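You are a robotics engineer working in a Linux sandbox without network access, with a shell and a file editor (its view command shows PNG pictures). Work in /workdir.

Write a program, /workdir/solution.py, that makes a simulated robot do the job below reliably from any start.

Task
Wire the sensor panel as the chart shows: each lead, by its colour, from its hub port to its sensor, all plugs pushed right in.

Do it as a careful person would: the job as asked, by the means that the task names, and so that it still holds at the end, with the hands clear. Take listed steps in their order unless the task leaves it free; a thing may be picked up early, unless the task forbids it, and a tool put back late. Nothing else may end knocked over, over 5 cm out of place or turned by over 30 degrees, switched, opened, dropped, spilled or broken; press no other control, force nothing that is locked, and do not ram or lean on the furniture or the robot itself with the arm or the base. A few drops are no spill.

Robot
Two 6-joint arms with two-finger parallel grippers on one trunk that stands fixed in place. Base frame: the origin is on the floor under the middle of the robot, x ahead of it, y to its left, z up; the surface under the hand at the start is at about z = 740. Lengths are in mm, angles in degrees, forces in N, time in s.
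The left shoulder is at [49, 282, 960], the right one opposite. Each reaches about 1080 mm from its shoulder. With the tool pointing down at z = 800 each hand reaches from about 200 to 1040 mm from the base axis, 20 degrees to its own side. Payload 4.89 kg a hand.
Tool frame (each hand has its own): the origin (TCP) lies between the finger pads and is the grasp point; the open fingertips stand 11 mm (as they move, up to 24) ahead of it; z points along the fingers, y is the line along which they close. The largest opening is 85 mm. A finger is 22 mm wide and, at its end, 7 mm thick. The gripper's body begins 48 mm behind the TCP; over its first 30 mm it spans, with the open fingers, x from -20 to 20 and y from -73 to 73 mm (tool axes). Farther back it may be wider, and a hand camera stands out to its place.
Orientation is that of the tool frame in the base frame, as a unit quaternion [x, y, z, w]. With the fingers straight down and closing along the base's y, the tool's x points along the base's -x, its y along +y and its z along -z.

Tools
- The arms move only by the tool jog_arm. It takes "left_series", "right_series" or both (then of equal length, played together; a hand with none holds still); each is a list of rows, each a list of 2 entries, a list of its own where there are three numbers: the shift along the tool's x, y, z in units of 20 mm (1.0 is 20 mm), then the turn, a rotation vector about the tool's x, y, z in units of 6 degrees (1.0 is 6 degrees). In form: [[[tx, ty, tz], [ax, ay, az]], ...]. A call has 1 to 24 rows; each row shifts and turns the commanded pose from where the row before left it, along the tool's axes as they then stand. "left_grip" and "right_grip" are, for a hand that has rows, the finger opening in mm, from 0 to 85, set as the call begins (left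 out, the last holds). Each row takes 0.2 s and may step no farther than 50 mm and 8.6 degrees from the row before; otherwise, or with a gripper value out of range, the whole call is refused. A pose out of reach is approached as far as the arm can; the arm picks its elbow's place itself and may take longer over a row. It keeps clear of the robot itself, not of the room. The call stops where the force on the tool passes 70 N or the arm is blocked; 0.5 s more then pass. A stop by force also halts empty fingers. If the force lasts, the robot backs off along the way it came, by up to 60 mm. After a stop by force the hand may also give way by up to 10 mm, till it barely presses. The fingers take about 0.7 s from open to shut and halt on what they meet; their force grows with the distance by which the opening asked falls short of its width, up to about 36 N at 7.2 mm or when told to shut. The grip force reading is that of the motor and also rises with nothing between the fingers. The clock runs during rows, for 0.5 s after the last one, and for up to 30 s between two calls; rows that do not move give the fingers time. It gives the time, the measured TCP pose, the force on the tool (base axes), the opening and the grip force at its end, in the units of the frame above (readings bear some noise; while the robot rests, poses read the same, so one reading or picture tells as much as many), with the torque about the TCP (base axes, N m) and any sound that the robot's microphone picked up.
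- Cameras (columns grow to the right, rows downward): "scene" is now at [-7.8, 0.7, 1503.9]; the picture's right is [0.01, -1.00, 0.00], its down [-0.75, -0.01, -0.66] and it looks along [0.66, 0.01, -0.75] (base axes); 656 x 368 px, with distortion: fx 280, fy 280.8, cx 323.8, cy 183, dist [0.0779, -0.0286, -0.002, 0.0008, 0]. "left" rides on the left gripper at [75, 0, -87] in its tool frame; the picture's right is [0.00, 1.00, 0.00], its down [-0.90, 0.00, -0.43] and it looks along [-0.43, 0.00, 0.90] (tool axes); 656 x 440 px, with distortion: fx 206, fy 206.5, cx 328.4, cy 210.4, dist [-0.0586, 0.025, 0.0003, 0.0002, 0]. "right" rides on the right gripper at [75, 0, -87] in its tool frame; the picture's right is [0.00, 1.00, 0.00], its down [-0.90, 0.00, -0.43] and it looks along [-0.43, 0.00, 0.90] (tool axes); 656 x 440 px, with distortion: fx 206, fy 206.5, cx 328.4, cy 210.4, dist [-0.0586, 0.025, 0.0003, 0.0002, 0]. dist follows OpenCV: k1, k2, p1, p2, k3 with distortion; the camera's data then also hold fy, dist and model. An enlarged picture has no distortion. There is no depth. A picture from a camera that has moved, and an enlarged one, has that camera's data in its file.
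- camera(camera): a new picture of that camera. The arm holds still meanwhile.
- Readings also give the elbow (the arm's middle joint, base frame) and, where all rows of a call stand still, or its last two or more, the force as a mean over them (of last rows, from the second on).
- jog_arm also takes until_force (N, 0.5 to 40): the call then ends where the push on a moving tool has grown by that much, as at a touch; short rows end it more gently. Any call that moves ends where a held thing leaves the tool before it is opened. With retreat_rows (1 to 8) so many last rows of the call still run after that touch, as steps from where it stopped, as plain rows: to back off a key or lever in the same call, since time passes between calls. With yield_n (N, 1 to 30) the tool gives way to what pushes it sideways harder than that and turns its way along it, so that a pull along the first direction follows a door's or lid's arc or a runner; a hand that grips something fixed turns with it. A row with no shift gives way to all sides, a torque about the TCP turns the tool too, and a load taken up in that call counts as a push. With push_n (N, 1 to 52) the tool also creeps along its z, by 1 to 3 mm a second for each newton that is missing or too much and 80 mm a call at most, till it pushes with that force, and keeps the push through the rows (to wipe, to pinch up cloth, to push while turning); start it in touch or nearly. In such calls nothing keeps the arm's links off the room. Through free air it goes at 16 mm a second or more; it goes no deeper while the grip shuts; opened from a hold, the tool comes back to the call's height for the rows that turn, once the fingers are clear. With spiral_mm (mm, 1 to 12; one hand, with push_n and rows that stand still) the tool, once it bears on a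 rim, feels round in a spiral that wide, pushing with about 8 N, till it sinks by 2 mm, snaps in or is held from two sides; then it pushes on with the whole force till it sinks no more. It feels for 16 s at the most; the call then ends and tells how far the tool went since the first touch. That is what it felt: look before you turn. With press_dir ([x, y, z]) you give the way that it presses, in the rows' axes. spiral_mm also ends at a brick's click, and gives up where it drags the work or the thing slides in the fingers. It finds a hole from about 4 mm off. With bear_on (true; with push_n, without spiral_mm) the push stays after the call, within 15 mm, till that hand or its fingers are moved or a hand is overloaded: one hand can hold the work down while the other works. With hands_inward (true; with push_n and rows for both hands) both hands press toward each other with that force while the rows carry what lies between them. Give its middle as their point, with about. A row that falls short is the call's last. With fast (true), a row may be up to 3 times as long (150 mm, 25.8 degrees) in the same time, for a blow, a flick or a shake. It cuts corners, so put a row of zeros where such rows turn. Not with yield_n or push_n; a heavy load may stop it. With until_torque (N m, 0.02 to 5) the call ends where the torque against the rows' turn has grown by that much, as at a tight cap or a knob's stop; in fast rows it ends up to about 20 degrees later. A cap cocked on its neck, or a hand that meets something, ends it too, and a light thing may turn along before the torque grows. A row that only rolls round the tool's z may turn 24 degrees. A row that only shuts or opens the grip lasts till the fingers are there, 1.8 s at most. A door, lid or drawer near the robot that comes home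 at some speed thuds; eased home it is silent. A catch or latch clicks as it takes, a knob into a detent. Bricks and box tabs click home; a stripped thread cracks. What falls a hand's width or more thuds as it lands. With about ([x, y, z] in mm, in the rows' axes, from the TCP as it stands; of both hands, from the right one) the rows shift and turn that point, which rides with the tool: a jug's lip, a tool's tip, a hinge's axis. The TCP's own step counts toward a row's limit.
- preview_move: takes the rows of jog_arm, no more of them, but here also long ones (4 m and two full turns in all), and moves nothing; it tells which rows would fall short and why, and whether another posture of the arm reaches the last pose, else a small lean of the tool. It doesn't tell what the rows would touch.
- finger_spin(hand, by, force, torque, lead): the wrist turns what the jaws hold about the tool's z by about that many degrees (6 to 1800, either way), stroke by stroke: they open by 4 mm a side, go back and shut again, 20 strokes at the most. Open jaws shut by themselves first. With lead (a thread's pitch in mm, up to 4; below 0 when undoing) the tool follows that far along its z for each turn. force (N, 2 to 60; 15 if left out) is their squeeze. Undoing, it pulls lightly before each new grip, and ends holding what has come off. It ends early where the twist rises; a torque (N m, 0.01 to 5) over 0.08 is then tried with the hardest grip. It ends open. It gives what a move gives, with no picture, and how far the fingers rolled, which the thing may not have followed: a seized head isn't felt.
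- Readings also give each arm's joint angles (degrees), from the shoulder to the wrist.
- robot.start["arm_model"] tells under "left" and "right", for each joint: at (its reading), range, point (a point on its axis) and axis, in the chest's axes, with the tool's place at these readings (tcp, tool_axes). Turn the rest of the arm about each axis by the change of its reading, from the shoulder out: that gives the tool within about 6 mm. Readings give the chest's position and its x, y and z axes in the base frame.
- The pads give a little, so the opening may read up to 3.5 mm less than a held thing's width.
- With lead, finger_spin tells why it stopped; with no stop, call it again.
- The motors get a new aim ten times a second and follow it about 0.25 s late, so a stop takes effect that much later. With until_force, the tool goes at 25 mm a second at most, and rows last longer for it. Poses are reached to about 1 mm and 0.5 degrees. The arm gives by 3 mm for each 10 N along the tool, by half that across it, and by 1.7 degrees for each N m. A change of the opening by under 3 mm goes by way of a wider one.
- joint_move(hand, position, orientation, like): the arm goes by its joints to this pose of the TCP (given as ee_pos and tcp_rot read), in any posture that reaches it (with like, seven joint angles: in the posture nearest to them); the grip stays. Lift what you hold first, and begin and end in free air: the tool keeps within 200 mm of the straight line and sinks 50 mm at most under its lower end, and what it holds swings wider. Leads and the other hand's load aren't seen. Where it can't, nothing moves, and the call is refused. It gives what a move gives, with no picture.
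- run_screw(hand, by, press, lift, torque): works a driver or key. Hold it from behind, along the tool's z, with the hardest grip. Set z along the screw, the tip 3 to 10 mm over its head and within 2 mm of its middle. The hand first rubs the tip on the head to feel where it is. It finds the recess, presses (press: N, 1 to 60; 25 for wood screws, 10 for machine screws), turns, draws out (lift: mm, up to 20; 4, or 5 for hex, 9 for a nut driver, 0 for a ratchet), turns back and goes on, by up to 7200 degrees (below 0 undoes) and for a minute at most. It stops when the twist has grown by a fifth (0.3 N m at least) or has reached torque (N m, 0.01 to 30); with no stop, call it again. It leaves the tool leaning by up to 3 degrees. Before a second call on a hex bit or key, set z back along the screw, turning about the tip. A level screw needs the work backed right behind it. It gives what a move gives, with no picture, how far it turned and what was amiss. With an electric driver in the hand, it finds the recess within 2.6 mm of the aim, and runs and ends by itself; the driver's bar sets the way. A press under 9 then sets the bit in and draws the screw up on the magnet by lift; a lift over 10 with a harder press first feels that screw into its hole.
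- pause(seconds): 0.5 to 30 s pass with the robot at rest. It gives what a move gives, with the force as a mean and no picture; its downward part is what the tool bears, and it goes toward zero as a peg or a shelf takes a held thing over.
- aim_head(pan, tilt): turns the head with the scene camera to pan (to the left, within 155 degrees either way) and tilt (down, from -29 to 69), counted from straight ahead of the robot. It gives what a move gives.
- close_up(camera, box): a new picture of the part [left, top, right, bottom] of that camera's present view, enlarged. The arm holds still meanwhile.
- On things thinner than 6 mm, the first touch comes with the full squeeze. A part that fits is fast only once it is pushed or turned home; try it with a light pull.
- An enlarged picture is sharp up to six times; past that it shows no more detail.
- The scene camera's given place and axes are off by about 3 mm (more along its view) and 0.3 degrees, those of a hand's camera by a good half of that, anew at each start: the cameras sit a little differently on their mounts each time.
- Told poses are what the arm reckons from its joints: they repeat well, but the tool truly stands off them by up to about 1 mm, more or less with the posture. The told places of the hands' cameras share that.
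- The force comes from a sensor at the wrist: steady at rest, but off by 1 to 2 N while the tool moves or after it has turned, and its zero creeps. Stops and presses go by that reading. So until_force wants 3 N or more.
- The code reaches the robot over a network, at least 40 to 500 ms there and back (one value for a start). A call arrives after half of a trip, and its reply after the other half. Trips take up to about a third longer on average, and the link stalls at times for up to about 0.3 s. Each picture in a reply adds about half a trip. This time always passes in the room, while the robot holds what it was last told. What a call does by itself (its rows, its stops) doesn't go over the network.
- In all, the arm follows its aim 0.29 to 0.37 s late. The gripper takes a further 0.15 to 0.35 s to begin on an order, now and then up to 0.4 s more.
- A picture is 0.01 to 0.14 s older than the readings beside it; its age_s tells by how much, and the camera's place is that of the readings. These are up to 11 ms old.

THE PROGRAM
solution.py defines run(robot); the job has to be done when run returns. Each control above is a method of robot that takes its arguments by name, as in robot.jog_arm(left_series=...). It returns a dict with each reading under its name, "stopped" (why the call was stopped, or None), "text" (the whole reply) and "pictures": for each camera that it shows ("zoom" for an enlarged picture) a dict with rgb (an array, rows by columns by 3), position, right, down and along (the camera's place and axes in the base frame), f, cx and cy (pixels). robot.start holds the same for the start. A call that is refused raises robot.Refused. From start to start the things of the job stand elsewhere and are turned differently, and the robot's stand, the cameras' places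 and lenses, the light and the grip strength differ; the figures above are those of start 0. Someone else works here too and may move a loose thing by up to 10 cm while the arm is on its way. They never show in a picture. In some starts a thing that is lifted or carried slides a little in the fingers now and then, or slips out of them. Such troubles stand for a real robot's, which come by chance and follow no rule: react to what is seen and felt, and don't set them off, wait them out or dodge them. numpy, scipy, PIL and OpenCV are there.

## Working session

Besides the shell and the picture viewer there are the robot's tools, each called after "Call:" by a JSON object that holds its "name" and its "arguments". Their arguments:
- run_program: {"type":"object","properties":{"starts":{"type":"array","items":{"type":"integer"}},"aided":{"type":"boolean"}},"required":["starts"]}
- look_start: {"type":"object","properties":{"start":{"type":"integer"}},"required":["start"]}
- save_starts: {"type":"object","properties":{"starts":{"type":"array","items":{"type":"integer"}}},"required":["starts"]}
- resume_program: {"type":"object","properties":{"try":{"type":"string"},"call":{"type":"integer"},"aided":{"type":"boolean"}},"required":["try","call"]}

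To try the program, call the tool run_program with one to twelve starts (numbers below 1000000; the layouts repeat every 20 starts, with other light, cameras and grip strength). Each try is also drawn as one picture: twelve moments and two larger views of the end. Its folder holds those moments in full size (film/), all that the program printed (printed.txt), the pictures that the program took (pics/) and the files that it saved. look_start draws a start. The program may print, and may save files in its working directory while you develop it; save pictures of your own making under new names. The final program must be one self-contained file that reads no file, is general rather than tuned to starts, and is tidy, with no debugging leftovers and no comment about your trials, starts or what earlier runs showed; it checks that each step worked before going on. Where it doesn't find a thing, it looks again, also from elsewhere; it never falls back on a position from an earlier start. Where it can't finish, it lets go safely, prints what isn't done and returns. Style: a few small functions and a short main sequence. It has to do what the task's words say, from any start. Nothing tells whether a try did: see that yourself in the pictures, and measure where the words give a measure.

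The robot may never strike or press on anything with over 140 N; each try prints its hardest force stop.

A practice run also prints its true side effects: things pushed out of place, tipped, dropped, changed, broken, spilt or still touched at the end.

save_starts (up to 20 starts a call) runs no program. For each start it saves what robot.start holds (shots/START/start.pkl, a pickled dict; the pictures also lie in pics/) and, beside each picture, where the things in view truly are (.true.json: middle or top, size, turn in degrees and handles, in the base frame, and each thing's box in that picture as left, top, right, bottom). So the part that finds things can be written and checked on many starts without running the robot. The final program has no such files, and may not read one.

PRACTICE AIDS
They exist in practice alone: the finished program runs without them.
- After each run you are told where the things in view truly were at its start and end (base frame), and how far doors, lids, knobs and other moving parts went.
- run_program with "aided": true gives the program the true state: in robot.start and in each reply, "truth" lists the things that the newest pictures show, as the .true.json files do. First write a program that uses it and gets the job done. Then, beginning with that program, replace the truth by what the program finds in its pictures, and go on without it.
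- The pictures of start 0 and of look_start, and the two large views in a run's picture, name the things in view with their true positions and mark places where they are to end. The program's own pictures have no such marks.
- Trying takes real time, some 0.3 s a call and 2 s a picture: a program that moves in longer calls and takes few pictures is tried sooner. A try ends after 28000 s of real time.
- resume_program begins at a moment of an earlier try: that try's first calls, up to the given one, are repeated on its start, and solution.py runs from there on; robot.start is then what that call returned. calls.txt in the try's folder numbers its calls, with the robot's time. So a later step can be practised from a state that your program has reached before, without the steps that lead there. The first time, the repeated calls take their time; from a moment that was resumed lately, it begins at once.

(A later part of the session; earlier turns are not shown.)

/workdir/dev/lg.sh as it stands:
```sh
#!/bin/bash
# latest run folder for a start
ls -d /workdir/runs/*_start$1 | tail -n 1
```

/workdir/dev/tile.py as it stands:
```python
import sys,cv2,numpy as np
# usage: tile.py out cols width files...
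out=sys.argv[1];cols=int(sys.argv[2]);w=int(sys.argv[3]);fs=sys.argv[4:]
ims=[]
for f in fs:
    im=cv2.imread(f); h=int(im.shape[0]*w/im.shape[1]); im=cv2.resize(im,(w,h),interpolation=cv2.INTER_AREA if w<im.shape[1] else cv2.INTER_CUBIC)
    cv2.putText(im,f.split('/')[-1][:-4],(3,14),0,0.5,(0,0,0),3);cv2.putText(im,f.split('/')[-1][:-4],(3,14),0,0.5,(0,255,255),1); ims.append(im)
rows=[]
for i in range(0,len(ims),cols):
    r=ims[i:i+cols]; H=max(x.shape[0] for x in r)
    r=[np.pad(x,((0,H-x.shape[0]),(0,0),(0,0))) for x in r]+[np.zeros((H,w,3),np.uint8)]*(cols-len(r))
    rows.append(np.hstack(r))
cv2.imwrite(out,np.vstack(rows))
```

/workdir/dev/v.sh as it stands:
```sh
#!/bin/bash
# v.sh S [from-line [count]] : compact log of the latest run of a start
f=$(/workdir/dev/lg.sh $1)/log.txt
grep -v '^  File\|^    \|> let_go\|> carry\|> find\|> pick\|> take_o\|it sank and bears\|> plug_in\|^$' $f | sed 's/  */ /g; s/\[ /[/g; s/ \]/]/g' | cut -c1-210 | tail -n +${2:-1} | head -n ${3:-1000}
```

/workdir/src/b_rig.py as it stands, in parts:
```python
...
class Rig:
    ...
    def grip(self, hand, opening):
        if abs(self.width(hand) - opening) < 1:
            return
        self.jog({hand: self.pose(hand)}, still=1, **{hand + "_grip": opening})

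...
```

Call:
{"name": "run_program", "arguments": {"starts": [10,11,12,13,14,15,16,17,18,19], "aided": true}}

```text
start 10: the program ran to its end; ended at 886 s after 503 calls; force stops 0; side effects: none; picture: runs/020_start10/film.png
truly, at the start (base frame, mm): blue sensor lead middle [603.0, 182.0, 742.0]; blue sensor plug middle [464.0, 179.0, 745.0], turned 91.0 degrees; blue sensor plug middle [743.0, 185.0, 745.0], turned -89.0 degrees; yellow sensor lead middle [592.0, -262.0, 742.0]; yellow sensor plug middle [453.0, -268.0, 745.0], turned 92.0 degrees; yellow sensor plug middle [731.0, -257.0, 745.0], turned -88.0 degrees; white sensor lead middle [585.0, 148.0, 742.0]; white sensor plug middle [445.0, 142.0, 745.0], turned 92.0 degrees; white sensor plug middle [724.0, 154.0, 745.0], turned -88.0 degrees; red sensor lead middle [607.0, -404.0, 742.0]; red sensor plug middle [472.0, -441.0, 745.0], turned 106.0 degrees; red sensor plug middle [741.0, -366.0, 745.0], turned -74.0 degrees; purple sensor lead middle [600.0, 231.0, 742.0]; purple sensor plug middle [461.0, 233.0, 745.0], turned 89.0 degrees; purple sensor plug middle [740.0, 228.0, 745.0], turned -91.0 degrees; green sensor lead middle [637.0, -298.0, 742.0]
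truly, at the end (base frame, mm): blue sensor lead middle [631.0, 16.0, 854.0]; blue sensor plug middle [570.0, 45.0, 782.0], turned 79.0 degrees; blue sensor plug middle [666.0, -11.0, 782.0], turned -119.0 degrees; yellow sensor lead middle [625.0, 61.0, 830.0]; yellow sensor plug middle [666.0, 79.0, 782.0], turned 151.0 degrees; yellow sensor plug middle [570.0, 11.0, 782.0], turned -10.0 degrees; white sensor lead middle [632.0, -63.0, 852.0]; white sensor plug middle [570.0, -23.0, 782.0], turned 80.0 degrees; white sensor plug middle [667.0, -101.0, 782.0], turned -120.0 degrees; red sensor lead middle [621.0, -5.0, 827.0]; red sensor plug middle [666.0, 34.0, 782.0], turned 151.0 degrees; red sensor plug middle [571.0, -57.0, 782.0], turned -11.0 degrees; purple sensor lead middle [617.0, -142.0, 843.0]; purple sensor plug middle [571.0, -91.0, 782.0], turned -29.0 degrees; purple sensor plug middle [668.0, -192.0, 782.0], turned -119.0 degrees; green sensor lead middle [625.0, -76.0, 828.0]
purple lead: stopped in row 3 (left hand): the held thing left the tool; the commanded pose is now the measured one
done

start 11: the program ran to its end; ended at 812 s after 470 calls; force stops 0; side effects: none; picture: runs/020_start11/film.png
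truly, at the start (base frame, mm): blue sensor lead middle [579.0, 192.0, 742.0]; blue sensor plug middle [439.0, 193.0, 745.0], turned 89.0 degrees; blue sensor plug middle [718.0, 191.0, 745.0], turned -91.0 degrees; yellow sensor lead middle [566.0, -283.0, 742.0]; yellow sensor plug middle [427.0, -291.0, 745.0], turned 93.0 degrees; yellow sensor plug middle [706.0, -276.0, 745.0], turned -87.0 degrees; white sensor lead middle [579.0, 151.0, 742.0]; white sensor plug middle [440.0, 140.0, 745.0], turned 95.0 degrees; white sensor plug middle [718.0, 163.0, 745.0], turned -85.0 degrees; red sensor lead middle [567.0, -397.0, 742.0]; red sensor plug middle [427.0, -405.0, 745.0], turned 94.0 degrees; red sensor plug middle [706.0, -388.0, 745.0], turned -86.0 degrees; purple sensor lead middle [545.0, 234.0, 742.0]; purple sensor plug middle [405.0, 240.0, 745.0], turned 88.0 degrees; purple sensor plug middle [684.0, 228.0, 745.0], turned -92.0 degrees; green sensor lead middle [647.0, -355.0, 742.0]
truly, at the end (base frame, mm): blue sensor lead middle [536.0, -5.0, 854.0]; blue sensor plug middle [474.0, 22.0, 782.0], turned 80.0 degrees; blue sensor plug middle [572.0, -31.0, 782.0], turned -121.0 degrees; yellow sensor lead middle [528.0, 41.0, 825.0]; yellow sensor plug middle [568.0, 58.0, 782.0], turned 151.0 degrees; yellow sensor plug middle [475.0, -12.0, 782.0], turned -9.0 degrees; white sensor lead middle [539.0, -84.0, 851.0]; white sensor plug middle [476.0, -46.0, 782.0], turned 80.0 degrees; white sensor plug middle [575.0, -121.0, 782.0], turned -121.0 degrees; red sensor lead middle [526.0, -27.0, 826.0]; red sensor plug middle [570.0, 13.0, 782.0], turned 151.0 degrees; red sensor plug middle [477.0, -80.0, 782.0], turned -9.0 degrees; purple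 sensor lead middle [539.0, -164.0, 850.0]; purple sensor plug middle [479.0, -114.0, 781.0], turned 80.0 degrees; purple sensor plug middle [578.0, -211.0, 781.0], turned -121.0 degrees; green sensor lead middle [532.0, -97.0, 826.0]
done

start 12: the program ran to its end; ended at 724 s after 466 calls; force stops 0; side effects: none; picture: runs/020_start12/film.png
truly, at the start (base frame, mm): blue sensor lead middle [676.0, 236.0, 742.0]; blue sensor plug middle [536.0, 244.0, 745.0], turned 87.0 degrees; blue sensor plug middle [815.0, 228.0, 745.0], turned -93.0 degrees; yellow sensor lead middle [653.0, -244.0, 742.0]; yellow sensor plug middle [514.0, -244.0, 745.0], turned 90.0 degrees; yellow sensor plug middle [793.0, -243.0, 745.0], turned -90.0 degrees; white sensor lead middle [661.0, 190.0, 742.0]; white sensor plug middle [521.0, 187.0, 745.0], turned 91.0 degrees; white sensor plug middle [800.0, 193.0, 745.0], turned -89.0 degrees; red sensor lead middle [660.0, -337.0, 742.0]; red sensor plug middle [522.0, -360.0, 745.0], turned 100.0 degrees; red sensor plug middle [797.0, -314.0, 745.0], turned -80.0 degrees; purple sensor lead middle [779.0, 275.0, 742.0]; purple sensor plug middle [640.0, 268.0, 745.0], turned 93.0 degrees; purple sensor plug middle [918.0, 281.0, 745.0], turned -87.0 degrees; green sensor lead middle [659.0, -287.0, 742.0]
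truly, at the end (base frame, mm): blue sensor lead middle [713.0, 55.0, 854.0]; blue sensor plug middle [655.0, 89.0, 782.0], turned 80.0 degrees; blue sensor plug middle [743.0, 21.0, 782.0], turned -120.0 degrees; yellow sensor lead middle [712.0, 97.0, 830.0]; yellow sensor plug middle [754.0, 110.0, 782.0], turned 151.0 degrees; yellow sensor plug middle [651.0, 55.0, 782.0], turned -10.0 degrees; white sensor lead middle [704.0, -24.0, 852.0]; white sensor plug middle [647.0, 22.0, 782.0], turned 80.0 degrees; white sensor plug middle [733.0, -68.0, 782.0], turned -120.0 degrees; red sensor lead middle [701.0, 35.0, 828.0]; red sensor plug middle [749.0, 66.0, 782.0], turned 151.0 degrees; red sensor plug middle [643.0, -12.0, 782.0], turned -10.0 degrees; purple sensor lead middle [693.0, -103.0, 851.0]; purple sensor plug middle [639.0, -46.0, 782.0], turned 80.0 degrees; purple sensor plug middle [722.0, -158.0, 782.0], turned -120.0 degrees; green sensor lead middle [695.0, -37.0, 830.0]
done

start 13: the program ran to its end; ended at 699 s after 476 calls; force stops 0; side effects: none; picture: runs/020_start13/film.png
truly, at the start (base frame, mm): blue sensor lead middle [693.0, 206.0, 742.0]; blue sensor plug middle [560.0, 163.0, 745.0], turned 108.0 degrees; blue sensor plug middle [826.0, 249.0, 745.0], turned -72.0 degrees; yellow sensor lead middle [643.0, -261.0, 742.0]; yellow sensor plug middle [504.0, -250.0, 745.0], turned 86.0 degrees; yellow sensor plug middle [782.0, -272.0, 745.0], turned -94.0 degrees; white sensor lead middle [578.0, 147.0, 742.0]; white sensor plug middle [439.0, 152.0, 745.0], turned 88.0 degrees; white sensor plug middle [718.0, 142.0, 745.0], turned -92.0 degrees; red sensor lead middle [646.0, -410.0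, 742.0]; red sensor plug middle [508.0, -390.0, 745.0], turned 82.0 degrees; red sensor plug middle [784.0, -429.0, 745.0], turned -98.0 degrees; purple sensor lead middle [616.0, 210.0, 743.0]; purple sensor plug middle [477.0, 221.0, 745.0], turned 85.0 degrees; purple sensor plug middle [755.0, 198.0, 746.0], turned -95.0 degrees; green sensor lead middle [576.0, -301.0, 742.0]
truly, at the end (base frame, mm): blue sensor lead middle [640.0, 12.0, 854.0]; blue sensor plug middle [577.0, 40.0, 782.0], turned 80.0 degrees; blue sensor plug middle [674.0, -15.0, 782.0], turned -117.0 degrees; yellow sensor lead middle [632.0, 56.0, 829.0]; yellow sensor plug middle [673.0, 75.0, 782.0], turned 151.0 degrees; yellow sensor plug middle [578.0, 6.0, 782.0], turned -9.0 degrees; white sensor lead middle [640.0, -67.0, 852.0]; white sensor plug middle [578.0, -28.0, 782.0], turned 80.0 degrees; white sensor plug middle [675.0, -105.0, 782.0], turned -121.0 degrees; red sensor lead middle [629.0, -7.0, 827.0]; red sensor plug middle [673.0, 30.0, 782.0], turned 152.0 degrees; red sensor plug middle [579.0, -62.0, 782.0], turned -11.0 degrees; purple sensor lead middle [639.0, -146.0, 851.0]; purple sensor plug middle [579.0, -96.0, 782.0], turned 80.0 degrees; purple sensor plug middle [677.0, -195.0, 782.0], turned -118.0 degrees; green sensor lead middle [634.0, -81.0, 827.0]
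done

start 14: the program ran to its end; ended at 826 s after 486 calls; force stops 0; side effects: none; picture: runs/020_start14/film.png
truly, at the start (base frame, mm): blue sensor lead middle [740.0, 147.0, 743.0]; blue sensor plug middle [604.0, 172.0, 746.0], turned 77.0 degrees; blue sensor plug middle [877.0, 127.0, 745.0], turned -99.0 degrees; yellow sensor lead middle [659.0, -277.0, 742.0]; yellow sensor plug middle [520.0, -278.0, 745.0], turned 90.0 degrees; yellow sensor plug middle [799.0, -276.0, 745.0], turned -90.0 degrees; white sensor lead middle [674.0, 136.0, 743.0]; white sensor plug middle [538.0, 130.0, 745.0], turned 90.0 degrees; white sensor plug middle [812.0, 158.0, 746.0], turned -83.0 degrees; red sensor lead middle [688.0, -390.0, 742.0]; red sensor plug middle [550.0, -372.0, 745.0], turned 83.0 degrees; red sensor plug middle [827.0, -407.0, 745.0], turned -97.0 degrees; purple sensor lead middle [726.0, 228.0, 742.0]; purple sensor plug middle [589.0, 206.0, 745.0], turned 99.0 degrees; purple sensor plug middle [864.0, 249.0, 745.0], turned -81.0 degrees; green sensor lead middle [659.0, -309.0, 742.0]
truly, at the end (base frame, mm): blue sensor lead middle [700.0, -4.0, 854.0]; blue sensor plug middle [640.0, 28.0, 782.0], turned 79.0 degrees; blue sensor plug middle [733.0, -34.0, 782.0], turned -120.0 degrees; yellow sensor lead middle [696.0, 39.0, 830.0]; yellow sensor plug middle [737.0, 56.0, 782.0], turned 150.0 degrees; yellow sensor plug middle [638.0, -6.0, 782.0], turned -10.0 degrees; white sensor lead middle [697.0, -82.0, 851.0]; white sensor plug middle [636.0, -40.0, 782.0], turned 79.0 degrees; white sensor plug middle [728.0, -124.0, 782.0], turned -119.0 degrees; red sensor lead middle [689.0, -23.0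, 827.0]; red sensor plug middle [735.0, 11.0, 782.0], turned 152.0 degrees; red sensor plug middle [635.0, -74.0, 782.0], turned -11.0 degrees; purple sensor lead middle [690.0, -163.0, 851.0]; purple sensor plug middle [633.0, -108.0, 782.0], turned 81.0 degrees; purple sensor plug middle [723.0, -214.0, 782.0], turned -120.0 degrees; green sensor lead middle [688.0, -95.0, 829.0]
done

start 15: the program ran to its end; ended at 788 s after 475 calls; force stops 0; side effects: none; picture: runs/020_start15/film.png
truly, at the start (base frame, mm): blue sensor lead middle [702.0, 309.0, 742.0]; blue sensor plug middle [569.0, 268.0, 745.0], turned 107.0 degrees; blue sensor plug middle [836.0, 349.0, 745.0], turned -73.0 degrees; yellow sensor lead middle [607.0, -175.0, 742.0]; yellow sensor plug middle [467.0, -175.0, 745.0], turned 90.0 degrees; yellow sensor plug middle [746.0, -175.0, 745.0], turned -90.0 degrees; white sensor lead middle [627.0, 261.0, 742.0]; white sensor plug middle [488.0, 248.0, 745.0], turned 96.0 degrees; white sensor plug middle [766.0, 278.0, 745.0], turned -83.0 degrees; red sensor lead middle [643.0, -304.0, 742.0]; red sensor plug middle [507.0, -337.0, 745.0], turned 104.0 degrees; red sensor plug middle [779.0, -271.0, 745.0], turned -76.0 degrees; purple sensor lead middle [587.0, 297.0, 742.0]; purple sensor plug middle [447.0, 288.0, 745.0], turned 95.0 degrees; purple sensor plug middle [727.0, 303.0, 745.0], turned -86.0 degrees; green sensor lead middle [608.0, -212.0, 742.0]
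truly, at the end (base frame, mm): blue sensor lead middle [616.0, 95.0, 853.0]; blue sensor plug middle [646.0, 65.0, 782.0], turned -135.0 degrees; blue sensor plug middle [559.0, 135.0, 782.0], turned 79.0 degrees; yellow sensor lead middle [616.0, 144.0, 828.0]; yellow sensor plug middle [659.0, 154.0, 782.0], turned 151.0 degrees; yellow sensor plug middle [555.0, 102.0, 781.0], turned -9.0 degrees; white sensor lead middle [607.0, 22.0, 851.0]; white sensor plug middle [550.0, 68.0, 782.0], turned 80.0 degrees; white sensor plug middle [634.0, -24.0, 782.0], turned -120.0 degrees; red sensor lead middle [603.0, 81.0, 827.0]; red sensor plug middle [653.0, 110.0, 781.0], turned 151.0 degrees; red sensor plug middle [545.0, 34.0, 782.0], turned -8.0 degrees; purple sensor lead middle [593.0, -58.0, 851.0]; purple sensor plug middle [540.0, 1.0, 782.0], turned 80.0 degrees; purple sensor plug middle [621.0, -113.0, 782.0], turned -118.0 degrees; green sensor lead middle [597.0, 8.0, 830.0]
done

start 16: the program ran to its end; ended at 1131 s after 518 calls; force stops 0; side effects: none; picture: runs/020_start16/film.png
truly, at the start (base frame, mm): blue sensor lead middle [666.0, 242.0, 742.0]; blue sensor plug middle [527.0, 240.0, 745.0], turned 91.0 degrees; blue sensor plug middle [806.0, 244.0, 745.0], turned -89.0 degrees; yellow sensor lead middle [574.0, -187.0, 742.0]; yellow sensor plug middle [439.0, -150.0, 745.0], turned 75.0 degrees; yellow sensor plug middle [708.0, -223.0, 745.0], turned -105.0 degrees; white sensor lead middle [591.0, 176.0, 742.0]; white sensor plug middle [451.0, 169.0, 745.0], turned 93.0 degrees; white sensor plug middle [730.0, 183.0, 745.0], turned -87.0 degrees; red sensor lead middle [696.0, -316.0, 742.0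]; red sensor plug middle [557.0, -305.0, 745.0], turned 87.0 degrees; red sensor plug middle [836.0, -319.0, 745.0], turned -93.0 degrees; purple sensor lead middle [719.0, 281.0, 742.0]; purple sensor plug middle [580.0, 285.0, 745.0], turned 89.0 degrees; purple sensor plug middle [858.0, 278.0, 745.0], turned -91.0 degrees; green sensor lead middle [631.0, -293.0, 742.0]
truly, at the end (base frame, mm): blue sensor lead middle [666.0, 236.0, 742.0]; blue sensor plug middle [528.0, 240.0, 745.0], turned 86.0 degrees; blue sensor plug middle [806.0, 244.0, 745.0], turned -88.0 degrees; yellow sensor lead middle [800.0, -335.0, 751.0]; yellow sensor plug middle [687.0, -350.0, 746.0], turned 45.0 degrees; yellow sensor plug middle [851.0, -287.0, 746.0], turned -93.0 degrees; white sensor lead middle [591.0, 174.0, 742.0]; white sensor plug middle [451.0, 169.0, 745.0], turned 93.0 degrees; white sensor plug middle [731.0, 182.0, 745.0], turned -84.0 degrees; red sensor lead middle [696.0, -316.0, 742.0]; red sensor plug middle [558.0, -305.0, 745.0], turned 87.0 degrees; red sensor plug middle [836.0, -319.0, 745.0], turned -93.0 degrees; purple sensor lead middle [719.0, 281.0, 742.0]; purple sensor plug middle [580.0, 285.0, 745.0], turned 89.0 degrees; purple sensor plug middle [858.0, 278.0, 745.0], turned -91.0 degrees; green sensor lead middle [631.0, -293.0, 742.0]
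yellow lead: the plug does not go in
yellow lead: the plug does not go in
yellow lead: the plug does not go in
yellow lead: the plug does not go in
yellow lead: the plug does not go in
yellow lead: the plug does not go in
yellow lead: stopped in row 1 (right hand): the held thing left the tool; the commanded pose is now the measured one
yellow lead: stopped in row 11 (right hand): the held thing left the tool; the commanded pose is now the measured one
EXC <run_path>.Trouble: the yellow lead is not wired

start 17: the program ran to its end; ended at 713 s after 470 calls; force stops 0; side effects: none; picture: runs/020_start17/film.png
truly, at the start (base frame, mm): blue sensor lead middle [754.0, 203.0, 743.0]; blue sensor plug middle [619.0, 234.0, 745.0], turned 80.0 degrees; blue sensor plug middle [894.0, 188.0, 745.0], turned -100.0 degrees; yellow sensor lead middle [642.0, -278.0, 742.0]; yellow sensor plug middle [502.0, -281.0, 745.0], turned 91.0 degrees; yellow sensor plug middle [781.0, -275.0, 745.0], turned -89.0 degrees; white sensor lead middle [686.0, 145.0, 742.0]; white sensor plug middle [547.0, 161.0, 745.0], turned 84.0 degrees; white sensor plug middle [825.0, 130.0, 745.0], turned -96.0 degrees; red sensor lead middle [629.0, -396.0, 742.0]; red sensor plug middle [490.0, -397.0, 745.0], turned 90.0 degrees; red sensor plug middle [769.0, -395.0, 745.0], turned -90.0 degrees; purple sensor lead middle [628.0, 214.0, 742.0]; purple sensor plug middle [489.0, 219.0, 745.0], turned 88.0 degrees; purple sensor plug middle [768.0, 208.0, 745.0], turned -92.0 degrees; green sensor lead middle [708.0, -347.0, 742.0]
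truly, at the end (base frame, mm): blue sensor lead middle [661.0, -10.0, 855.0]; blue sensor plug middle [613.0, 36.0, 782.0], turned 80.0 degrees; blue sensor plug middle [701.0, -33.0, 782.0], turned -129.0 degrees; yellow sensor lead middle [670.0, 44.0, 828.0]; yellow sensor plug middle [713.0, 56.0, 782.0], turned 151.0 degrees; yellow sensor plug middle [609.0, 2.0, 782.0], turned -9.0 degrees; white sensor lead middle [662.0, -78.0, 852.0]; white sensor plug middle [605.0, -32.0, 782.0], turned 80.0 degrees; white sensor plug middle [690.0, -122.0, 782.0], turned -121.0 degrees; red sensor lead middle [658.0, -19.0, 827.0]; red sensor plug middle [707.0, 11.0, 781.0], turned 150.0 degrees; red sensor plug middle [600.0, -66.0, 782.0], turned -11.0 degrees; purple sensor lead middle [650.0, -156.0, 851.0]; purple sensor plug middle [596.0, -99.0, 782.0], turned 80.0 degrees; purple sensor plug middle [678.0, -212.0, 782.0], turned -118.0 degrees; green sensor lead middle [652.0, -91.0, 828.0]
done

start 18: the program ran to its end; ended at 789 s after 471 calls; force stops 0; side effects: none; picture: runs/020_start18/film.png
truly, at the start (base frame, mm): blue sensor lead middle [851.0, 253.0, 742.0]; blue sensor plug middle [712.0, 262.0, 745.0], turned 86.0 degrees; yellow sensor lead middle [741.0, -171.0, 742.0]; yellow sensor plug middle [602.0, -161.0, 745.0], turned 86.0 degrees; yellow sensor plug middle [880.0, -182.0, 745.0], turned -94.0 degrees; white sensor lead middle [773.0, 284.0, 743.0]; white sensor plug middle [631.0, 294.0, 745.0], turned 81.0 degrees; white sensor plug middle [907.0, 250.0, 745.0], turned -99.0 degrees; red sensor lead middle [763.0, -309.0, 742.0]; red sensor plug middle [633.0, -257.0, 745.0], turned 68.0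 degrees; red sensor plug middle [892.0, -361.0, 745.0], turned -112.0 degrees; purple sensor lead middle [732.0, 337.0, 742.0]; purple sensor plug middle [592.0, 341.0, 745.0], turned 88.0 degrees; purple sensor plug middle [871.0, 333.0, 745.0], turned -92.0 degrees; green sensor lead middle [805.0, -243.0, 742.0]; green sensor plug middle [669.0, -212.0, 745.0], turned 77.0 degrees
truly, at the end (base frame, mm): blue sensor lead middle [737.0, 118.0, 855.0]; blue sensor plug middle [770.0, 83.0, 782.0], turned -101.0 degrees; blue sensor plug middle [677.0, 144.0, 782.0], turned 80.0 degrees; yellow sensor lead middle [733.0, 156.0, 829.0]; yellow sensor plug middle [775.0, 172.0, 782.0], turned 151.0 degrees; yellow sensor plug middle [675.0, 111.0, 782.0], turned -10.0 degrees; white sensor lead middle [744.0, 51.0, 843.0]; white sensor plug middle [674.0, 77.0, 782.0], turned 80.0 degrees; white sensor plug middle [765.0, -7.0, 782.0], turned -101.0 degrees; red sensor lead middle [726.0, 95.0, 827.0]; red sensor plug middle [772.0, 128.0, 782.0], turned 150.0 degrees; red sensor plug middle [672.0, 43.0, 782.0], turned -14.0 degrees; purple sensor lead middle [725.0, -46.0, 851.0]; purple sensor plug middle [670.0, 9.0, 782.0], turned 79.0 degrees; purple sensor plug middle [761.0, -97.0, 782.0], turned -119.0 degrees; green sensor lead middle [725.0, 23.0, 827.0]
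done

start 19: the program ran to its end; ended at 899 s after 478 calls; force stops 0; side effects: none; picture: runs/020_start19/film.png
truly, at the start (base frame, mm): blue sensor lead middle [749.0, 289.0, 742.0]; blue sensor plug middle [610.0, 293.0, 745.0], turned 88.0 degrees; blue sensor plug middle [888.0, 285.0, 745.0], turned -92.0 degrees; yellow sensor lead middle [728.0, -182.0, 744.0]; yellow sensor plug middle [587.0, -184.0, 745.0], turned 97.0 degrees; yellow sensor plug middle [868.0, -178.0, 745.0], turned -82.0 degrees; white sensor lead middle [742.0, 207.0, 742.0]; white sensor plug middle [605.0, 236.0, 745.0], turned 78.0 degrees; white sensor plug middle [878.0, 178.0, 745.0], turned -102.0 degrees; red sensor lead middle [737.0, -292.0, 742.0]; red sensor plug middle [597.0, -292.0, 745.0], turned 90.0 degrees; red sensor plug middle [877.0, -291.0, 745.0], turned -90.0 degrees; purple sensor lead middle [681.0, 340.0, 742.0]; purple sensor plug middle [541.0, 338.0, 745.0], turned 90.0 degrees; purple sensor plug middle [820.0, 341.0, 745.0], turned -90.0 degrees; green sensor lead middle [734.0, -181.0, 742.0]
truly, at the end (base frame, mm): blue sensor lead middle [698.0, 87.0, 854.0]; blue sensor plug middle [636.0, 116.0, 782.0], turned 81.0 degrees; blue sensor plug middle [731.0, 58.0, 782.0], turned -121.0 degrees; yellow sensor lead middle [691.0, 131.0, 826.0]; yellow sensor plug middle [732.0, 148.0, 782.0], turned 151.0 degrees; yellow sensor plug middle [636.0, 82.0, 782.0], turned -10.0 degrees; white sensor lead middle [697.0, 8.0, 851.0]; white sensor plug middle [635.0, 48.0, 782.0], turned 80.0 degrees; white sensor plug middle [730.0, -32.0, 782.0], turned -120.0 degrees; red sensor lead middle [686.0, 67.0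, 826.0]; red sensor plug middle [732.0, 103.0, 782.0], turned 151.0 degrees; red sensor plug middle [635.0, 14.0, 782.0], turned -7.0 degrees; purple sensor lead middle [693.0, -72.0, 851.0]; purple sensor plug middle [634.0, -20.0, 781.0], turned 79.0 degrees; purple sensor plug middle [729.0, -122.0, 782.0], turned -117.0 degrees; green sensor lead middle [685.0, -4.0, 824.0]
done
```

```bash
cd /workdir; cp -r src dev/src_v2; dev/v.sh 16 1 60
```

```text
[0s c3 p0] > survey
[43s c28 p11] > wire yellow
[43s c31 p14] cand [699.6 -228.7 745.3] 345 [0.74, 0.64] 0.0
[43s c32 p15] cand [438. -156.1 745.3] 164 [0.75, 0.67] 0.0
[54s c36 p16] fit v016_right yellow q0.78 at [441.3 -151.3 744.8] moved [-0.5 5.5 -1.9] tilt 91.7 yaw 75 tool [-76.2 5.8 130.6] phi 71.9 err [-0.1 -0.6 -0.1] true tilt 90 yaw 75.0
[57s c38 p17] fit v017_right yellow q0.77 at [440.8 -151.4 744.8] moved [-0. -0.2 0.4] tilt 88.7 yaw 75 tool [-75.5 -1. 129.8] phi 40.7 err [-0.6 -0.7 -0.2] true tilt 90 yaw 75.0
[57s c38 p17] located [440.8 -151.3 746.] [-1. 0.3 -0.] clutter 0.0
[63s c41 p18] fit v018_right yellow q0.78 at [441. -151.4 746.] moved [-0. -0.1 -0.2] tilt 89.2 yaw 75 tool [-31.6 0.1 47.] phi 42.0 err [-0.4 -0.8 1.] true tilt 90 yaw 75.0
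[66s c43 p19] fit v019_right yellow q0.77 at [441.1 -151.6 746.] moved [-0. -0.2 -0.1] tilt 89.1 yaw 75 tool [-6.1 0. 23.5] phi 41.8 err [-0.4 -0.9 0.9] true tilt 90 yaw 75.0
[68s c44 p19] width 10.6 35.5
[77s c49 p20] fit v020_right yellow q0.72 at [589.5 -378.9 1024.9] moved [-0.2 -0.8 0.1] tilt 56.8 yaw 55 tool [-6.2 -0.8 23.7] phi 42.3 err [0.3 -0.6 -1.5] true tilt 69 yaw 55.0
[89s c54 p21] fit v021_left yellow q0.77 at [622. -326.4 790.3] moved [2.1 -1.6 13.6] tilt 3.8 yaw 45 tool [-68.1 -2.1 142.1] phi 23.8 err [-3.1 0.7 -1.2] true tilt 4 yaw 42.0
[92s c56 p22] fit v022_left yellow q0.80 at [624.6 -328.5 789.1] moved [-3.4 0.4 1.] tilt 6.7 yaw 45 tool [-76.5 1.1 133.5] phi 54.7 err [-0.6 -1.3 -2.4] true tilt 4 yaw 42.0
[92s c56 p22] located [622.9 -327.1 789.4] [-0.1 0.1 -1.] pitch 5
[98s c59 p23] fit v023_left yellow q0.84 at [622.8 -327.3 789.7] moved [-0. -0.3 -0.3] tilt 4.5 yaw 45 tool [-26.1 -0.7 42.3] phi 42.1 err [-2.4 -0.2 -1.8] true tilt 4 yaw 42.0
[101s c61 p24] fit v024_left yellow q0.84 at [622.8 -327.2 789.6] moved [0. 0.1 0.1] tilt 4.4 yaw 45 tool [0. 0. 18.6] phi 41.6 err [-2.3 -0.1 -1.9] true tilt 4 yaw 42.0
[104s c62 p24] width 11.0 36.0
[116s c68 p25] fit v025_right yellow q0.71 at [704.4 107.8 815.] moved [-0. -0.6 0.4] tilt 0.3 yaw 60 tool [-6. -0.6 24.] phi 41.8 err [1.4 -0.2 -0.5] true tilt 13 yaw 60.0
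[116s c69 p26] jack [1.4 0.6 0.] 1.04
[138s c73 p26] the right tool went since the first touch: [-4.8, 2.3, -5.0]
[138s c73 p26] tip [-5. 1.9 -6.2] [5.7 3.1 11.] 
[141s c76 p27] fit v027_right yellow q0.67 at [704.4 107.9 814.2] moved [-0.3 -0.9 1.2] tilt 0.9 yaw 60 tool [-5.4 -0.9 25.1] phi 40.6 err [2.5 2. -3.3] true tilt 35 yaw 60.0
[141s c77 p28] jack [1. -0.4 0.] 0.96
[155s c81 p28] tip [1.2 -8.3 -14.1] [5. 4.9 4.6] 
[156s c83 p29] fit v029_right yellow q0.66 at [704.5 107.5 815.1] moved [-0.2 -0.6 -0.] tilt 0.2 yaw 60 tool [-5.5 -0.6 25.3] phi 40.2 err [2.5 2.5 -4.4] true tilt 38 yaw 60.0
[156s c84 p30] jack [1.2 0.4 0.] 1.01
[176s c88 p30] tip [2.6 -8.9 -14.1] [6. 5.7 6.2] 
[176s c88 p30] TROUBLE the plug does not go in
[176s c88 p30] > recover yellow
[180s c90 p30] heard: thud
[186s c93 p30] > lift_clear right
[197s c98 p31] fit v031_right yellow q0.67 at [590.2 -376.8 1026.7] moved [-0.1 -0.5 -2.2] tilt 56.3 yaw 55 tool [-7. -0.5 23.7] phi 41.2 err [1. 0.5 -3.7] true tilt 93 yaw 55.0
[210s c103 p32] fit v032_left yellow q0.62 at [601.4 -336.7 788.8] moved [9.4 -23.4 15.] tilt 35.5 yaw 41 tool [-61.8 -23.5 141.7] phi -13.2 err [-3.1 2. -0.2] true tilt 35 yaw 30.0
[213s c105 p33] fit v033_left yellow q0.74 at [606.9 -341.9 786.3] moved [-5.1 1.3 6.] tilt 33.7 yaw 39 tool [-77.6 0.2 137.3] phi 19.0 err [2.1 -3.3 -2.8] true tilt 35 yaw 30.0
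[213s c105 p33] located [603.1 -338.6 786.7] [0.2 -0.6 -0.8] pitch -34
[218s c107 p34] fit v034_right yellow q0.58 at [676.6 -362.8 1024.3] moved [-0. -0.5 0.6] tilt 56.9 yaw 55 tool [-6.7 -0.5 24.1] phi 41.5 err [-0.7 -0. -4.1] true tilt 93 yaw 55.0
[226s c111 p35] fit v035_left yellow q0.68 at [636.9 -350. 781.] moved [-25.1 -7.8 22.9] tilt 34.2 yaw 49 tool [-92.2 -7.3 159.4] phi 3.3 err [2.2 -4.5 -6.1] true tilt 34 yaw 29.0
[229s c113 p36] fit v036_left yellow q0.74 at [643.1 -355.1 783.4] moved [-8.3 1.3 0.4] tilt 31.4 yaw 49 tool [-82.6 0.9 133.9] phi 36.4 err [8.2 -9.6 -3.8] true tilt 34 yaw 29.0
[229s c113 p36] located [633.2 -345.9 785.] [0.5 0.1 -0.8] pitch -19
[238s c118 p37] fit v037_left yellow q0.80 at [633.1 -345.9 784.9] moved [0. -0.2 -0.] tilt 33.8 yaw 49 tool [-25.6 -0.4 43.2] phi 33.0 err [-1.5 -0.6 -2.1] true tilt 34 yaw 29.0
[242s c121 p38] fit v038_left yellow q0.80 at [633.1 -345.9 785.3] moved [-0. 0.2 -0.3] tilt 33.9 yaw 49 tool [-0.2 0.3 18.7] phi 32.5 err [-1.6 -0.5 -1.8] true tilt 34 yaw 29.0
[245s c122 p38] width 12.2 35.9
[257s c128 p39] fit v039_right yellow q0.66 at [704.2 107.9 815.5] moved [-0.2 -0.5 0.5] tilt 0.8 yaw 60 tool [-6.4 -0.5 24.7] phi 42.4 err [2.2 2.9 -2.] true tilt 36 yaw 60.0
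[257s c129 p40] jack [1. 0.2 0.] 0.98
[275s c133 p40] tip [1.4 -8.8 -12.9] [5. 5.7 6.8] 
[276s c135 p41] fit v041_right yellow q0.67 at [704.6 107.5 814.3] moved [-0.4 -0.9 0.8] tilt 0.9 yaw 60 tool [-6.2 -0.9 25.5] phi 41.4 err [2.6 2.6 -3.2] true tilt 36 yaw 60.0
[276s c136 p42] jack [1. 0. 0.] 0.99
[292s c140 p42] tip [-0.1 -8. -13.5] [5.9 5.6 6.] 
[293s c142 p43] fit v043_right yellow q0.66 at [704. 107.3 816.2] moved [0.1 -1. -1.3] tilt 1.8 yaw 60 tool [-7. -1. 24.4] phi 42.7 err [2. 2.3 -2.3] true tilt 37 yaw 60.0
[293s c143 p44] jack [1.2 0.2 0.] 1.01
[308s c147 p44] tip [-0.6 -8.9 -12.3] [4.4 5.5 7.6] 
[308s c147 p44] TROUBLE the plug does not go in
[308s c147 p44] > recover yellow
[313s c149 p44] heard: thud
[320s c152 p44] > lift_clear right
[330s c157 p45] fit v045_right yellow q0.66 at [588.9 -378.1 1025.9] moved [0.3 -0.5 -0.7] tilt 58.6 yaw 55 tool [-7.3 -0.5 23.8] phi 43.6 err [0.7 0.1 -3.4] true tilt 94 yaw 55.0
[345s c162 p46] fit v046_left yellow q0.68 at [601.2 -347.8 788.] moved [1.7 -31.4 15.8] tilt 40.0 yaw 38 tool [-68.6 -32.1 145.] phi -10.9 err [1.3 -3.4 -4.9] true tilt 41 yaw 46.0
[348s c164 p47] fit v047_left yellow q0.76 at [606.8 -352.5 789.1] moved [-7. 0.9 2.2] tilt 38.3 yaw 38 tool [-80.3 0.4 134.3] phi 19.9 err [6.7 -8. -3.8] true tilt 41 yaw 46.0
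[348s c164 p47] located [599.4 -345.2 790.5] [0. -0.6 -0.8] pitch -31
[353s c166 p48] fit v048_right yellow q0.62 at [676.9 -362.6 1024.7] moved [-0. -0.7 0.3] tilt 58.7 yaw 55 tool [-7.1 -0.7 24.] phi 43.5 err [-0.3 1.1 -3.6] true tilt 94 yaw 55.0
```

```bash
cd /workdir/runs/020_start16 && python3 /workdir/dev/tile.py /workdir/dev/t.png 4 320 f019_right.jpg f020_right.jpg f025_right.jpg f027_right.jpg v019_right.png v020_right.png v025_right.png v027_right.png
```

```text
(no output)
```

View /workdir/dev/t.png

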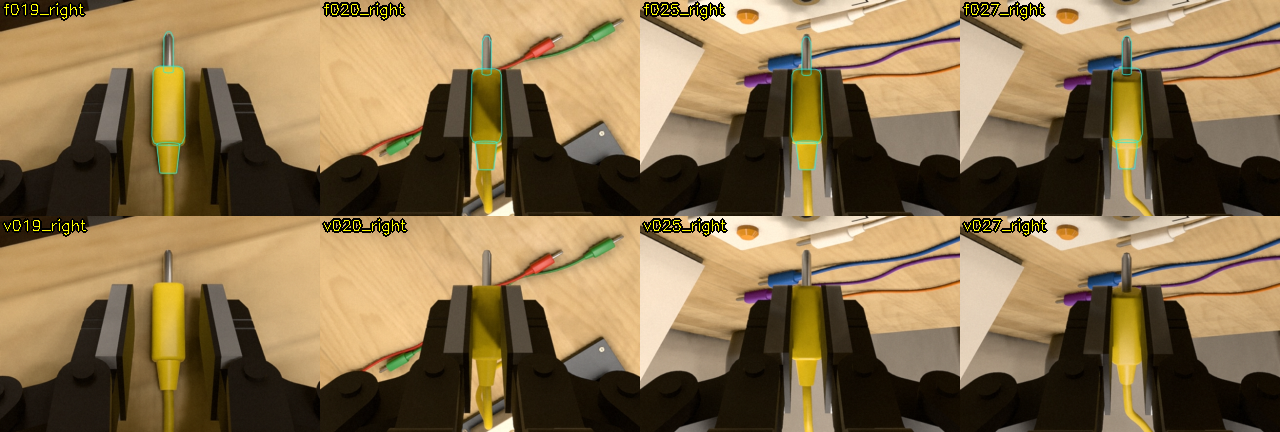

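```bash
cd /workdir && cat > dev/s1.py <<'E'
import re,glob,sys
for f in sorted(glob.glob('/workdir/runs/0%s_start*/log.txt'%sys.argv[1])):
    out=[];grip=set()
    for l in open(f):
        m=re.search(r'fit v(\d+)_(\w+) (\w+) q([\d.]+).*tilt ([\d.]+) yaw.*tool \[(.*?)\] phi ([\d.-]+) err \[(.*?)\] true tilt (\d+)',l)
        w=re.search(r'width [\d.]+ ([\d.]+)',l)
        if w: grip.add(round(float(w[1])))
        if m:
            t=[float(x) for x in m[6].split()]
            if abs(t[0])<12 and float(m[5])<80:
                d=int(m[9])-float(m[5]); e=[float(x) for x in m[8].split()]
                if abs(d)>4 and sum(x*x for x in e)<400: out.append(f"{m[1]}{m[2][0]}{m[3][0]}:{d:.0f}")
    print(f.split('/')[-2],sorted(grip),' '.join(out[:14]))
E
python3 dev/s1.py 20; python3 dev/s1.py 19; dev/v.sh 10 | grep -A22 'wire purple' | cut -c1-200
```

```text
020_start10 [20, 21] 
020_start11 [40, 41, 42] 
020_start12 [24, 25] 
020_start13 [35, 36, 37] 
020_start14 [26, 27, 28] 
020_start15 [30, 31] 
020_start16 [36] 020ry:12 025ry:13 027ry:34 029ry:38 031ry:37 034ry:36 039ry:35 041ry:35 043ry:35 045ry:35 048ry:35 053ry:36 055ry:35 057ry:36
020_start17 [21, 22] 097rw:6
020_start18 [34, 35] 
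020_start19 [34] 
019_start1 [44] 028ly:4
019_start2 [42, 43] 
019_start3 [32, 33] 028ry:48
019_start8 [36, 37] 
[727s c415 p124] > wire purple
[727s c417 p126] cand [733.7 223.7 745.1] 359 [0.72, 0.62] 0.0
[727s c418 p127] cand [459.3 229.8 745.1] 179 [0.74, 0.62] 0.0
[738s c424 p129] fit v129_left purple q0.80 at [463.5 234. 745.1] moved [-0. 4.3 -4.1] tilt 89.3 yaw 89 tool [-79.5 3.9 128.3] phi 69.2 err [0. 1.1 0.] true tilt 90 yaw 89.0
[740s c426 p130] fit v130_left purple q0.80 at [462.7 233.8 744.8] moved [-0.2 -0.2 0.8] tilt 89.2 yaw 89 tool [-73.9 -0.5 131.1] phi 41.6 err [-0.8 0.9 -0.2] true tilt 90 yaw 89.0
[740s c426 p130] located [463.1 233.9 746.5] [-1. 0. -0.] clutter 0.0
[746s c429 p131] fit v131_left purple q0.81 at [463.2 234. 746.5] moved [-0. 0. -0.1] tilt 89.2 yaw 89 tool [-31.9 -0.6 47.4] phi 41.6 err [-0.3 1. 1.4] true tilt 90 yaw 89.0
[752s c433 p132] fit v132_left purple q0.80 at [463.6 234. 746.5] moved [-0. 0. -0.4] tilt 89.1 yaw 89 tool [-6.1 -0.4 23.8] phi 42.1 err [0.1 1. 1.4] true tilt 90 yaw 89.0
[754s c434 p132] width 10.9 20.8
[761s c438 p133] fit v133_left purple q0.74 at [536.8 279.6 1024.9] moved [0.2 0.7 0.4] tilt 57.5 yaw 55 tool [-5.6 0.7 24.] phi 42.4 err [0. 0.8 0.6] true tilt 58 yaw 55.0
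[774s c443 p134] fit v134_right purple q0.75 at [590.2 241.4 799.4] moved [-0.8 -1.9 4.2] tilt 2.7 yaw 45 tool [-74. -1.2 134.6] phi 17.6 err [1.3 0.5 -3.1] true tilt 4 yaw 47.0
[777s c445 p135] fit v135_right purple q0.77 at [590.3 241. 800.9] moved [0.1 -0.3 -1.5] tilt 2.7 yaw 45 tool [-76.2 -1.1 128.8] phi 45.5 err [1.4 0.1 -1.6] true tilt 4 yaw 47.0
[777s c445 p135] located [588.6 239.6 801.] [0. 0. -1.] pitch -3
[783s c448 p136] fit v136_right purple q0.82 at [588.6 239.5 801.1] moved [0. -0. -0.1] tilt 2.8 yaw 45 tool [-26.3 0.1 42.5] phi 42.1 err [-0.3 -1.3 -1.4] true tilt 4 yaw 47.0
[786s c450 p137] fit v137_right purple q0.81 at [588.6 239.5 801.4] moved [-0. 0. -0.3] tilt 2.8 yaw 45 tool [-0.1 0.1 18.6] phi 42.0 err [-0.3 -1.3 -1.1] true tilt 4 yaw 47.0
[788s c451 p137] width 11.2 20.7
[792s c453 p137] stopped in row 3 (left hand): the held thing left the tool
[792s c453 p137] TROUBLE stopped in row 3 (left hand): the held thing left the tool; the commanded pose is now the measured one
[792s c453 p137] > recover purple
[800s c457 p137] > lift_clear right
[810s c462 p138] fit v138_right purple q0.76 at [552.5 -409.8 1025.] moved [-0. 0. 0.2] tilt 56.6 yaw 54 tool [0. 0. 18.7] phi 41.6 err [-0.7 -1.5 -0.4] true tilt 55 yaw 57.0
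[823s c467 p139] fit v139_left purple q0.77 at [557. -370.6 808.2] moved [13.1 -31.1 -4.6] tilt 25.3 yaw 47 tool [-63.6 -31.5 120.9] phi 30.3 err [0.1 1. -0.1] true tilt 26 yaw 28.0
[826s c469 p140] fit v140_left purple q0.76 at [559.6 -373.1 807.3] moved [-3.7 0.2 0.3] tilt 26.9 yaw 47 tool [-76.1 0.4 133.5] phi 60.5 err [2.5 -1.5 -0.9] true tilt 26 yaw 28.0
```

```bash
cd /workdir
ls runs/019_start3 runs/019_start1 | grep 'scene.png' | tr '\n' ' '; python3 dev/tile.py dev/t.png 2 640 runs/019_start3/v013_scene.png runs/019_start1/v013_scene.png runs/020_start16/v013_scene.png runs/020_start19/v013_scene.png
```

```text
v001_scene.png v010_scene.png v011_scene.png v012_scene.png v013_scene.png v014_scene.png v015_scene.png v016_scene.png v030_scene.png v031_scene.png v032_scene.png v033_scene.png v034_scene.png v048_scene.png v049_scene.png v050_scene.png v051_scene.png v052_scene.png v066_scene.png v067_scene.png v068_scene.png v069_scene.png v070_scene.png v072_scene.png v073_scene.png v074_scene.png v075_scene.png v077_scene.png v078_scene.png v079_scene.png v080_scene.png v082_scene.png v083_scene.png v084_scene.png v085_scene.png v087_scene.png v088_scene.png v089_scene.png v090_scene.png v092_scene.png v093_scene.png v094_scene.png v095_scene.png v097_scene.png v098_scene.png v099_scene.png v100_scene.png v102_scene.png v103_scene.png v104_scene.png v105_scene.png v001_scene.png v010_scene.png v011_scene.png v012_scene.png v013_scene.png v014_scene.png v015_scene.png v020_scene.png v021_scene.png v022_scene.png v023_scene.png 
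```

View /workdir/dev/t.png

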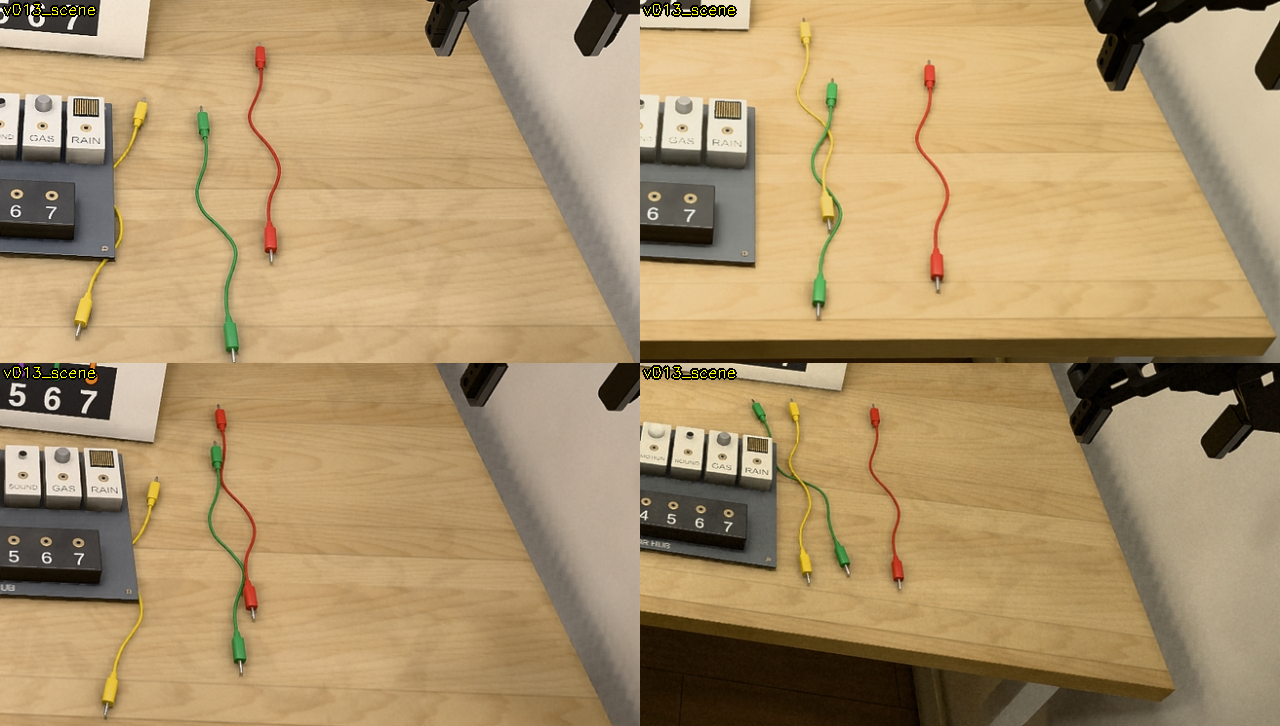

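```bash
cd /workdir && cat > dev/s2.py <<'E'
import re,glob,sys,numpy as np
for f in sorted(glob.glob('/workdir/runs/0%s_start*/log.txt'%sys.argv[1])):
    out=[];tips=[];cl=[];dur=[]
    for l in open(f):
        m=re.search(r'fit v(\d+)_(\w+) (\w+) q([\d.]+).*moved \[(.*?)\] tilt ([\d.]+) yaw.*tool \[(.*?)\] phi ([\d.-]+)',l)
        if m:
            t=np.array(m[7].split(),float);mv=np.array(m[5].split(),float)
            if abs(t[0])<12 and float(m[6])<80 and (abs(mv[2])>1.8 or abs(mv[0])>1.5): out.append(f"{m[1]}{m[2][0]}{m[3][0]}:{mv[0]:.1f},{mv[2]:.1f}")
        m=re.search(r'\[(\d+)s.*jack \[(.*?)\] ([\d.]+)',l)
        if m: t0=int(m[1]);cl.append(float(m[3]))
        m=re.search(r'\[(\d+)s.*tip \[(.*?)\]',l)
        if m: tips.append(np.array(m[2].split(),float));dur.append(int(m[1])-t0)
    tips=np.array(tips)
    print(f.split('/')[-2],' '.join(out[:8]),'| clar<.8:',[c for c in cl if c<.8],'maxtip %.1f'%np.hypot(*tips[:,:2].T).max(),'z',tips[:,2].min(),tips[:,2].max(),'dur',sorted(dur)[-3:])
E
python3 dev/s2.py 20; python3 dev/s2.py 19; grep -n -B3 -A3 'left the tool' runs/020_start10/log.txt | head -5; sed -n 450,456p runs/020_start10/calls.txt | cut -c1-200
```

```text
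020_start10  | clar<.8: [] maxtip 4.4 z -16.5 -14.0 dur [10, 10, 10]
020_start11 099rw:-0.2,-2.7 | clar<.8: [] maxtip 2.1 z -14.8 -11.5 dur [10, 10, 10]
020_start12  | clar<.8: [0.73, 0.72, 0.66, 0.76, 0.72, 0.75, 0.79] maxtip 2.8 z -15.9 -13.7 dur [9, 9, 19]
020_start13 097rw:0.2,-2.7 | clar<.8: [0.63, 0.63, 0.55, 0.69, 0.7, 0.66, 0.75] maxtip 2.1 z -15.0 -11.4 dur [8, 8, 8]
020_start14  | clar<.8: [] maxtip 1.8 z -15.3 -13.8 dur [10, 14, 18]
020_start15  | clar<.8: [] maxtip 2.6 z -15.2 -14.0 dur [9, 10, 10]
020_start16 031ry:-0.1,-2.2 079ly:0.1,3.5 081ly:-0.2,-4.9 095ly:-0.0,5.5 099ly:-0.1,-5.4 111ly:-0.1,6.4 113ly:-0.0,-4.9 | clar<.8: [] maxtip 9.4 z -20.7 -6.2 dur [22, 22, 23]
020_start17 092lw:-0.1,2.0 | clar<.8: [] maxtip 3.3 z -16.2 -11.7 dur [9, 13, 13]
020_start18  | clar<.8: [] maxtip 1.9 z -15.3 -14.3 dur [9, 9, 9]
020_start19  | clar<.8: [] maxtip 1.2 z -15.1 -13.1 dur [11, 16, 19]
019_start1  | clar<.8: [] maxtip 1.5 z -14.8 -14.3 dur [8, 8, 11]
019_start2 062rb:0.0,2.2 | clar<.8: [] maxtip 2.4 z -15.1 -14.0 dur [8, 8, 9]
019_start3 041ry:-0.4,2.6 | clar<.8: [0.63, 0.03, 0.06, 0.06] maxtip 6.1 z -14.5 -0.6 dur [19, 20, 21]
019_start8  | clar<.8: [] maxtip 2.4 z -15.7 -14.3 dur [10, 10, 11]
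216-[786s c450 p137] fit v137_right purple q0.81 at [588.6 239.5 801.4] moved [-0.   0.  -0.3] tilt 2.8 yaw 45 tool [-0.1  0.1 18.6] phi 42.0 err [-0.3 -1.3 -1.1] true tilt 4 yaw 47.0
217-[788s c451 p137] width 11.2 20.7
218-[791s c452 p137] > carry 13
219:[792s c453 p137]    stopped in row 3 (left hand): the held thing left the tool
220:[792s c453 p137] TROUBLE stopped in row 3 (left hand): the held thing left the tool; the commanded pose is now the measured one
450 786.0 s close_up
451 788.2 s jog_arm
452 791.0 s jog_arm
453 792.1 s jog_arm
454 794.9 s pause
455 796.6 s jog_arm
456 798.4 s jog_arm
```

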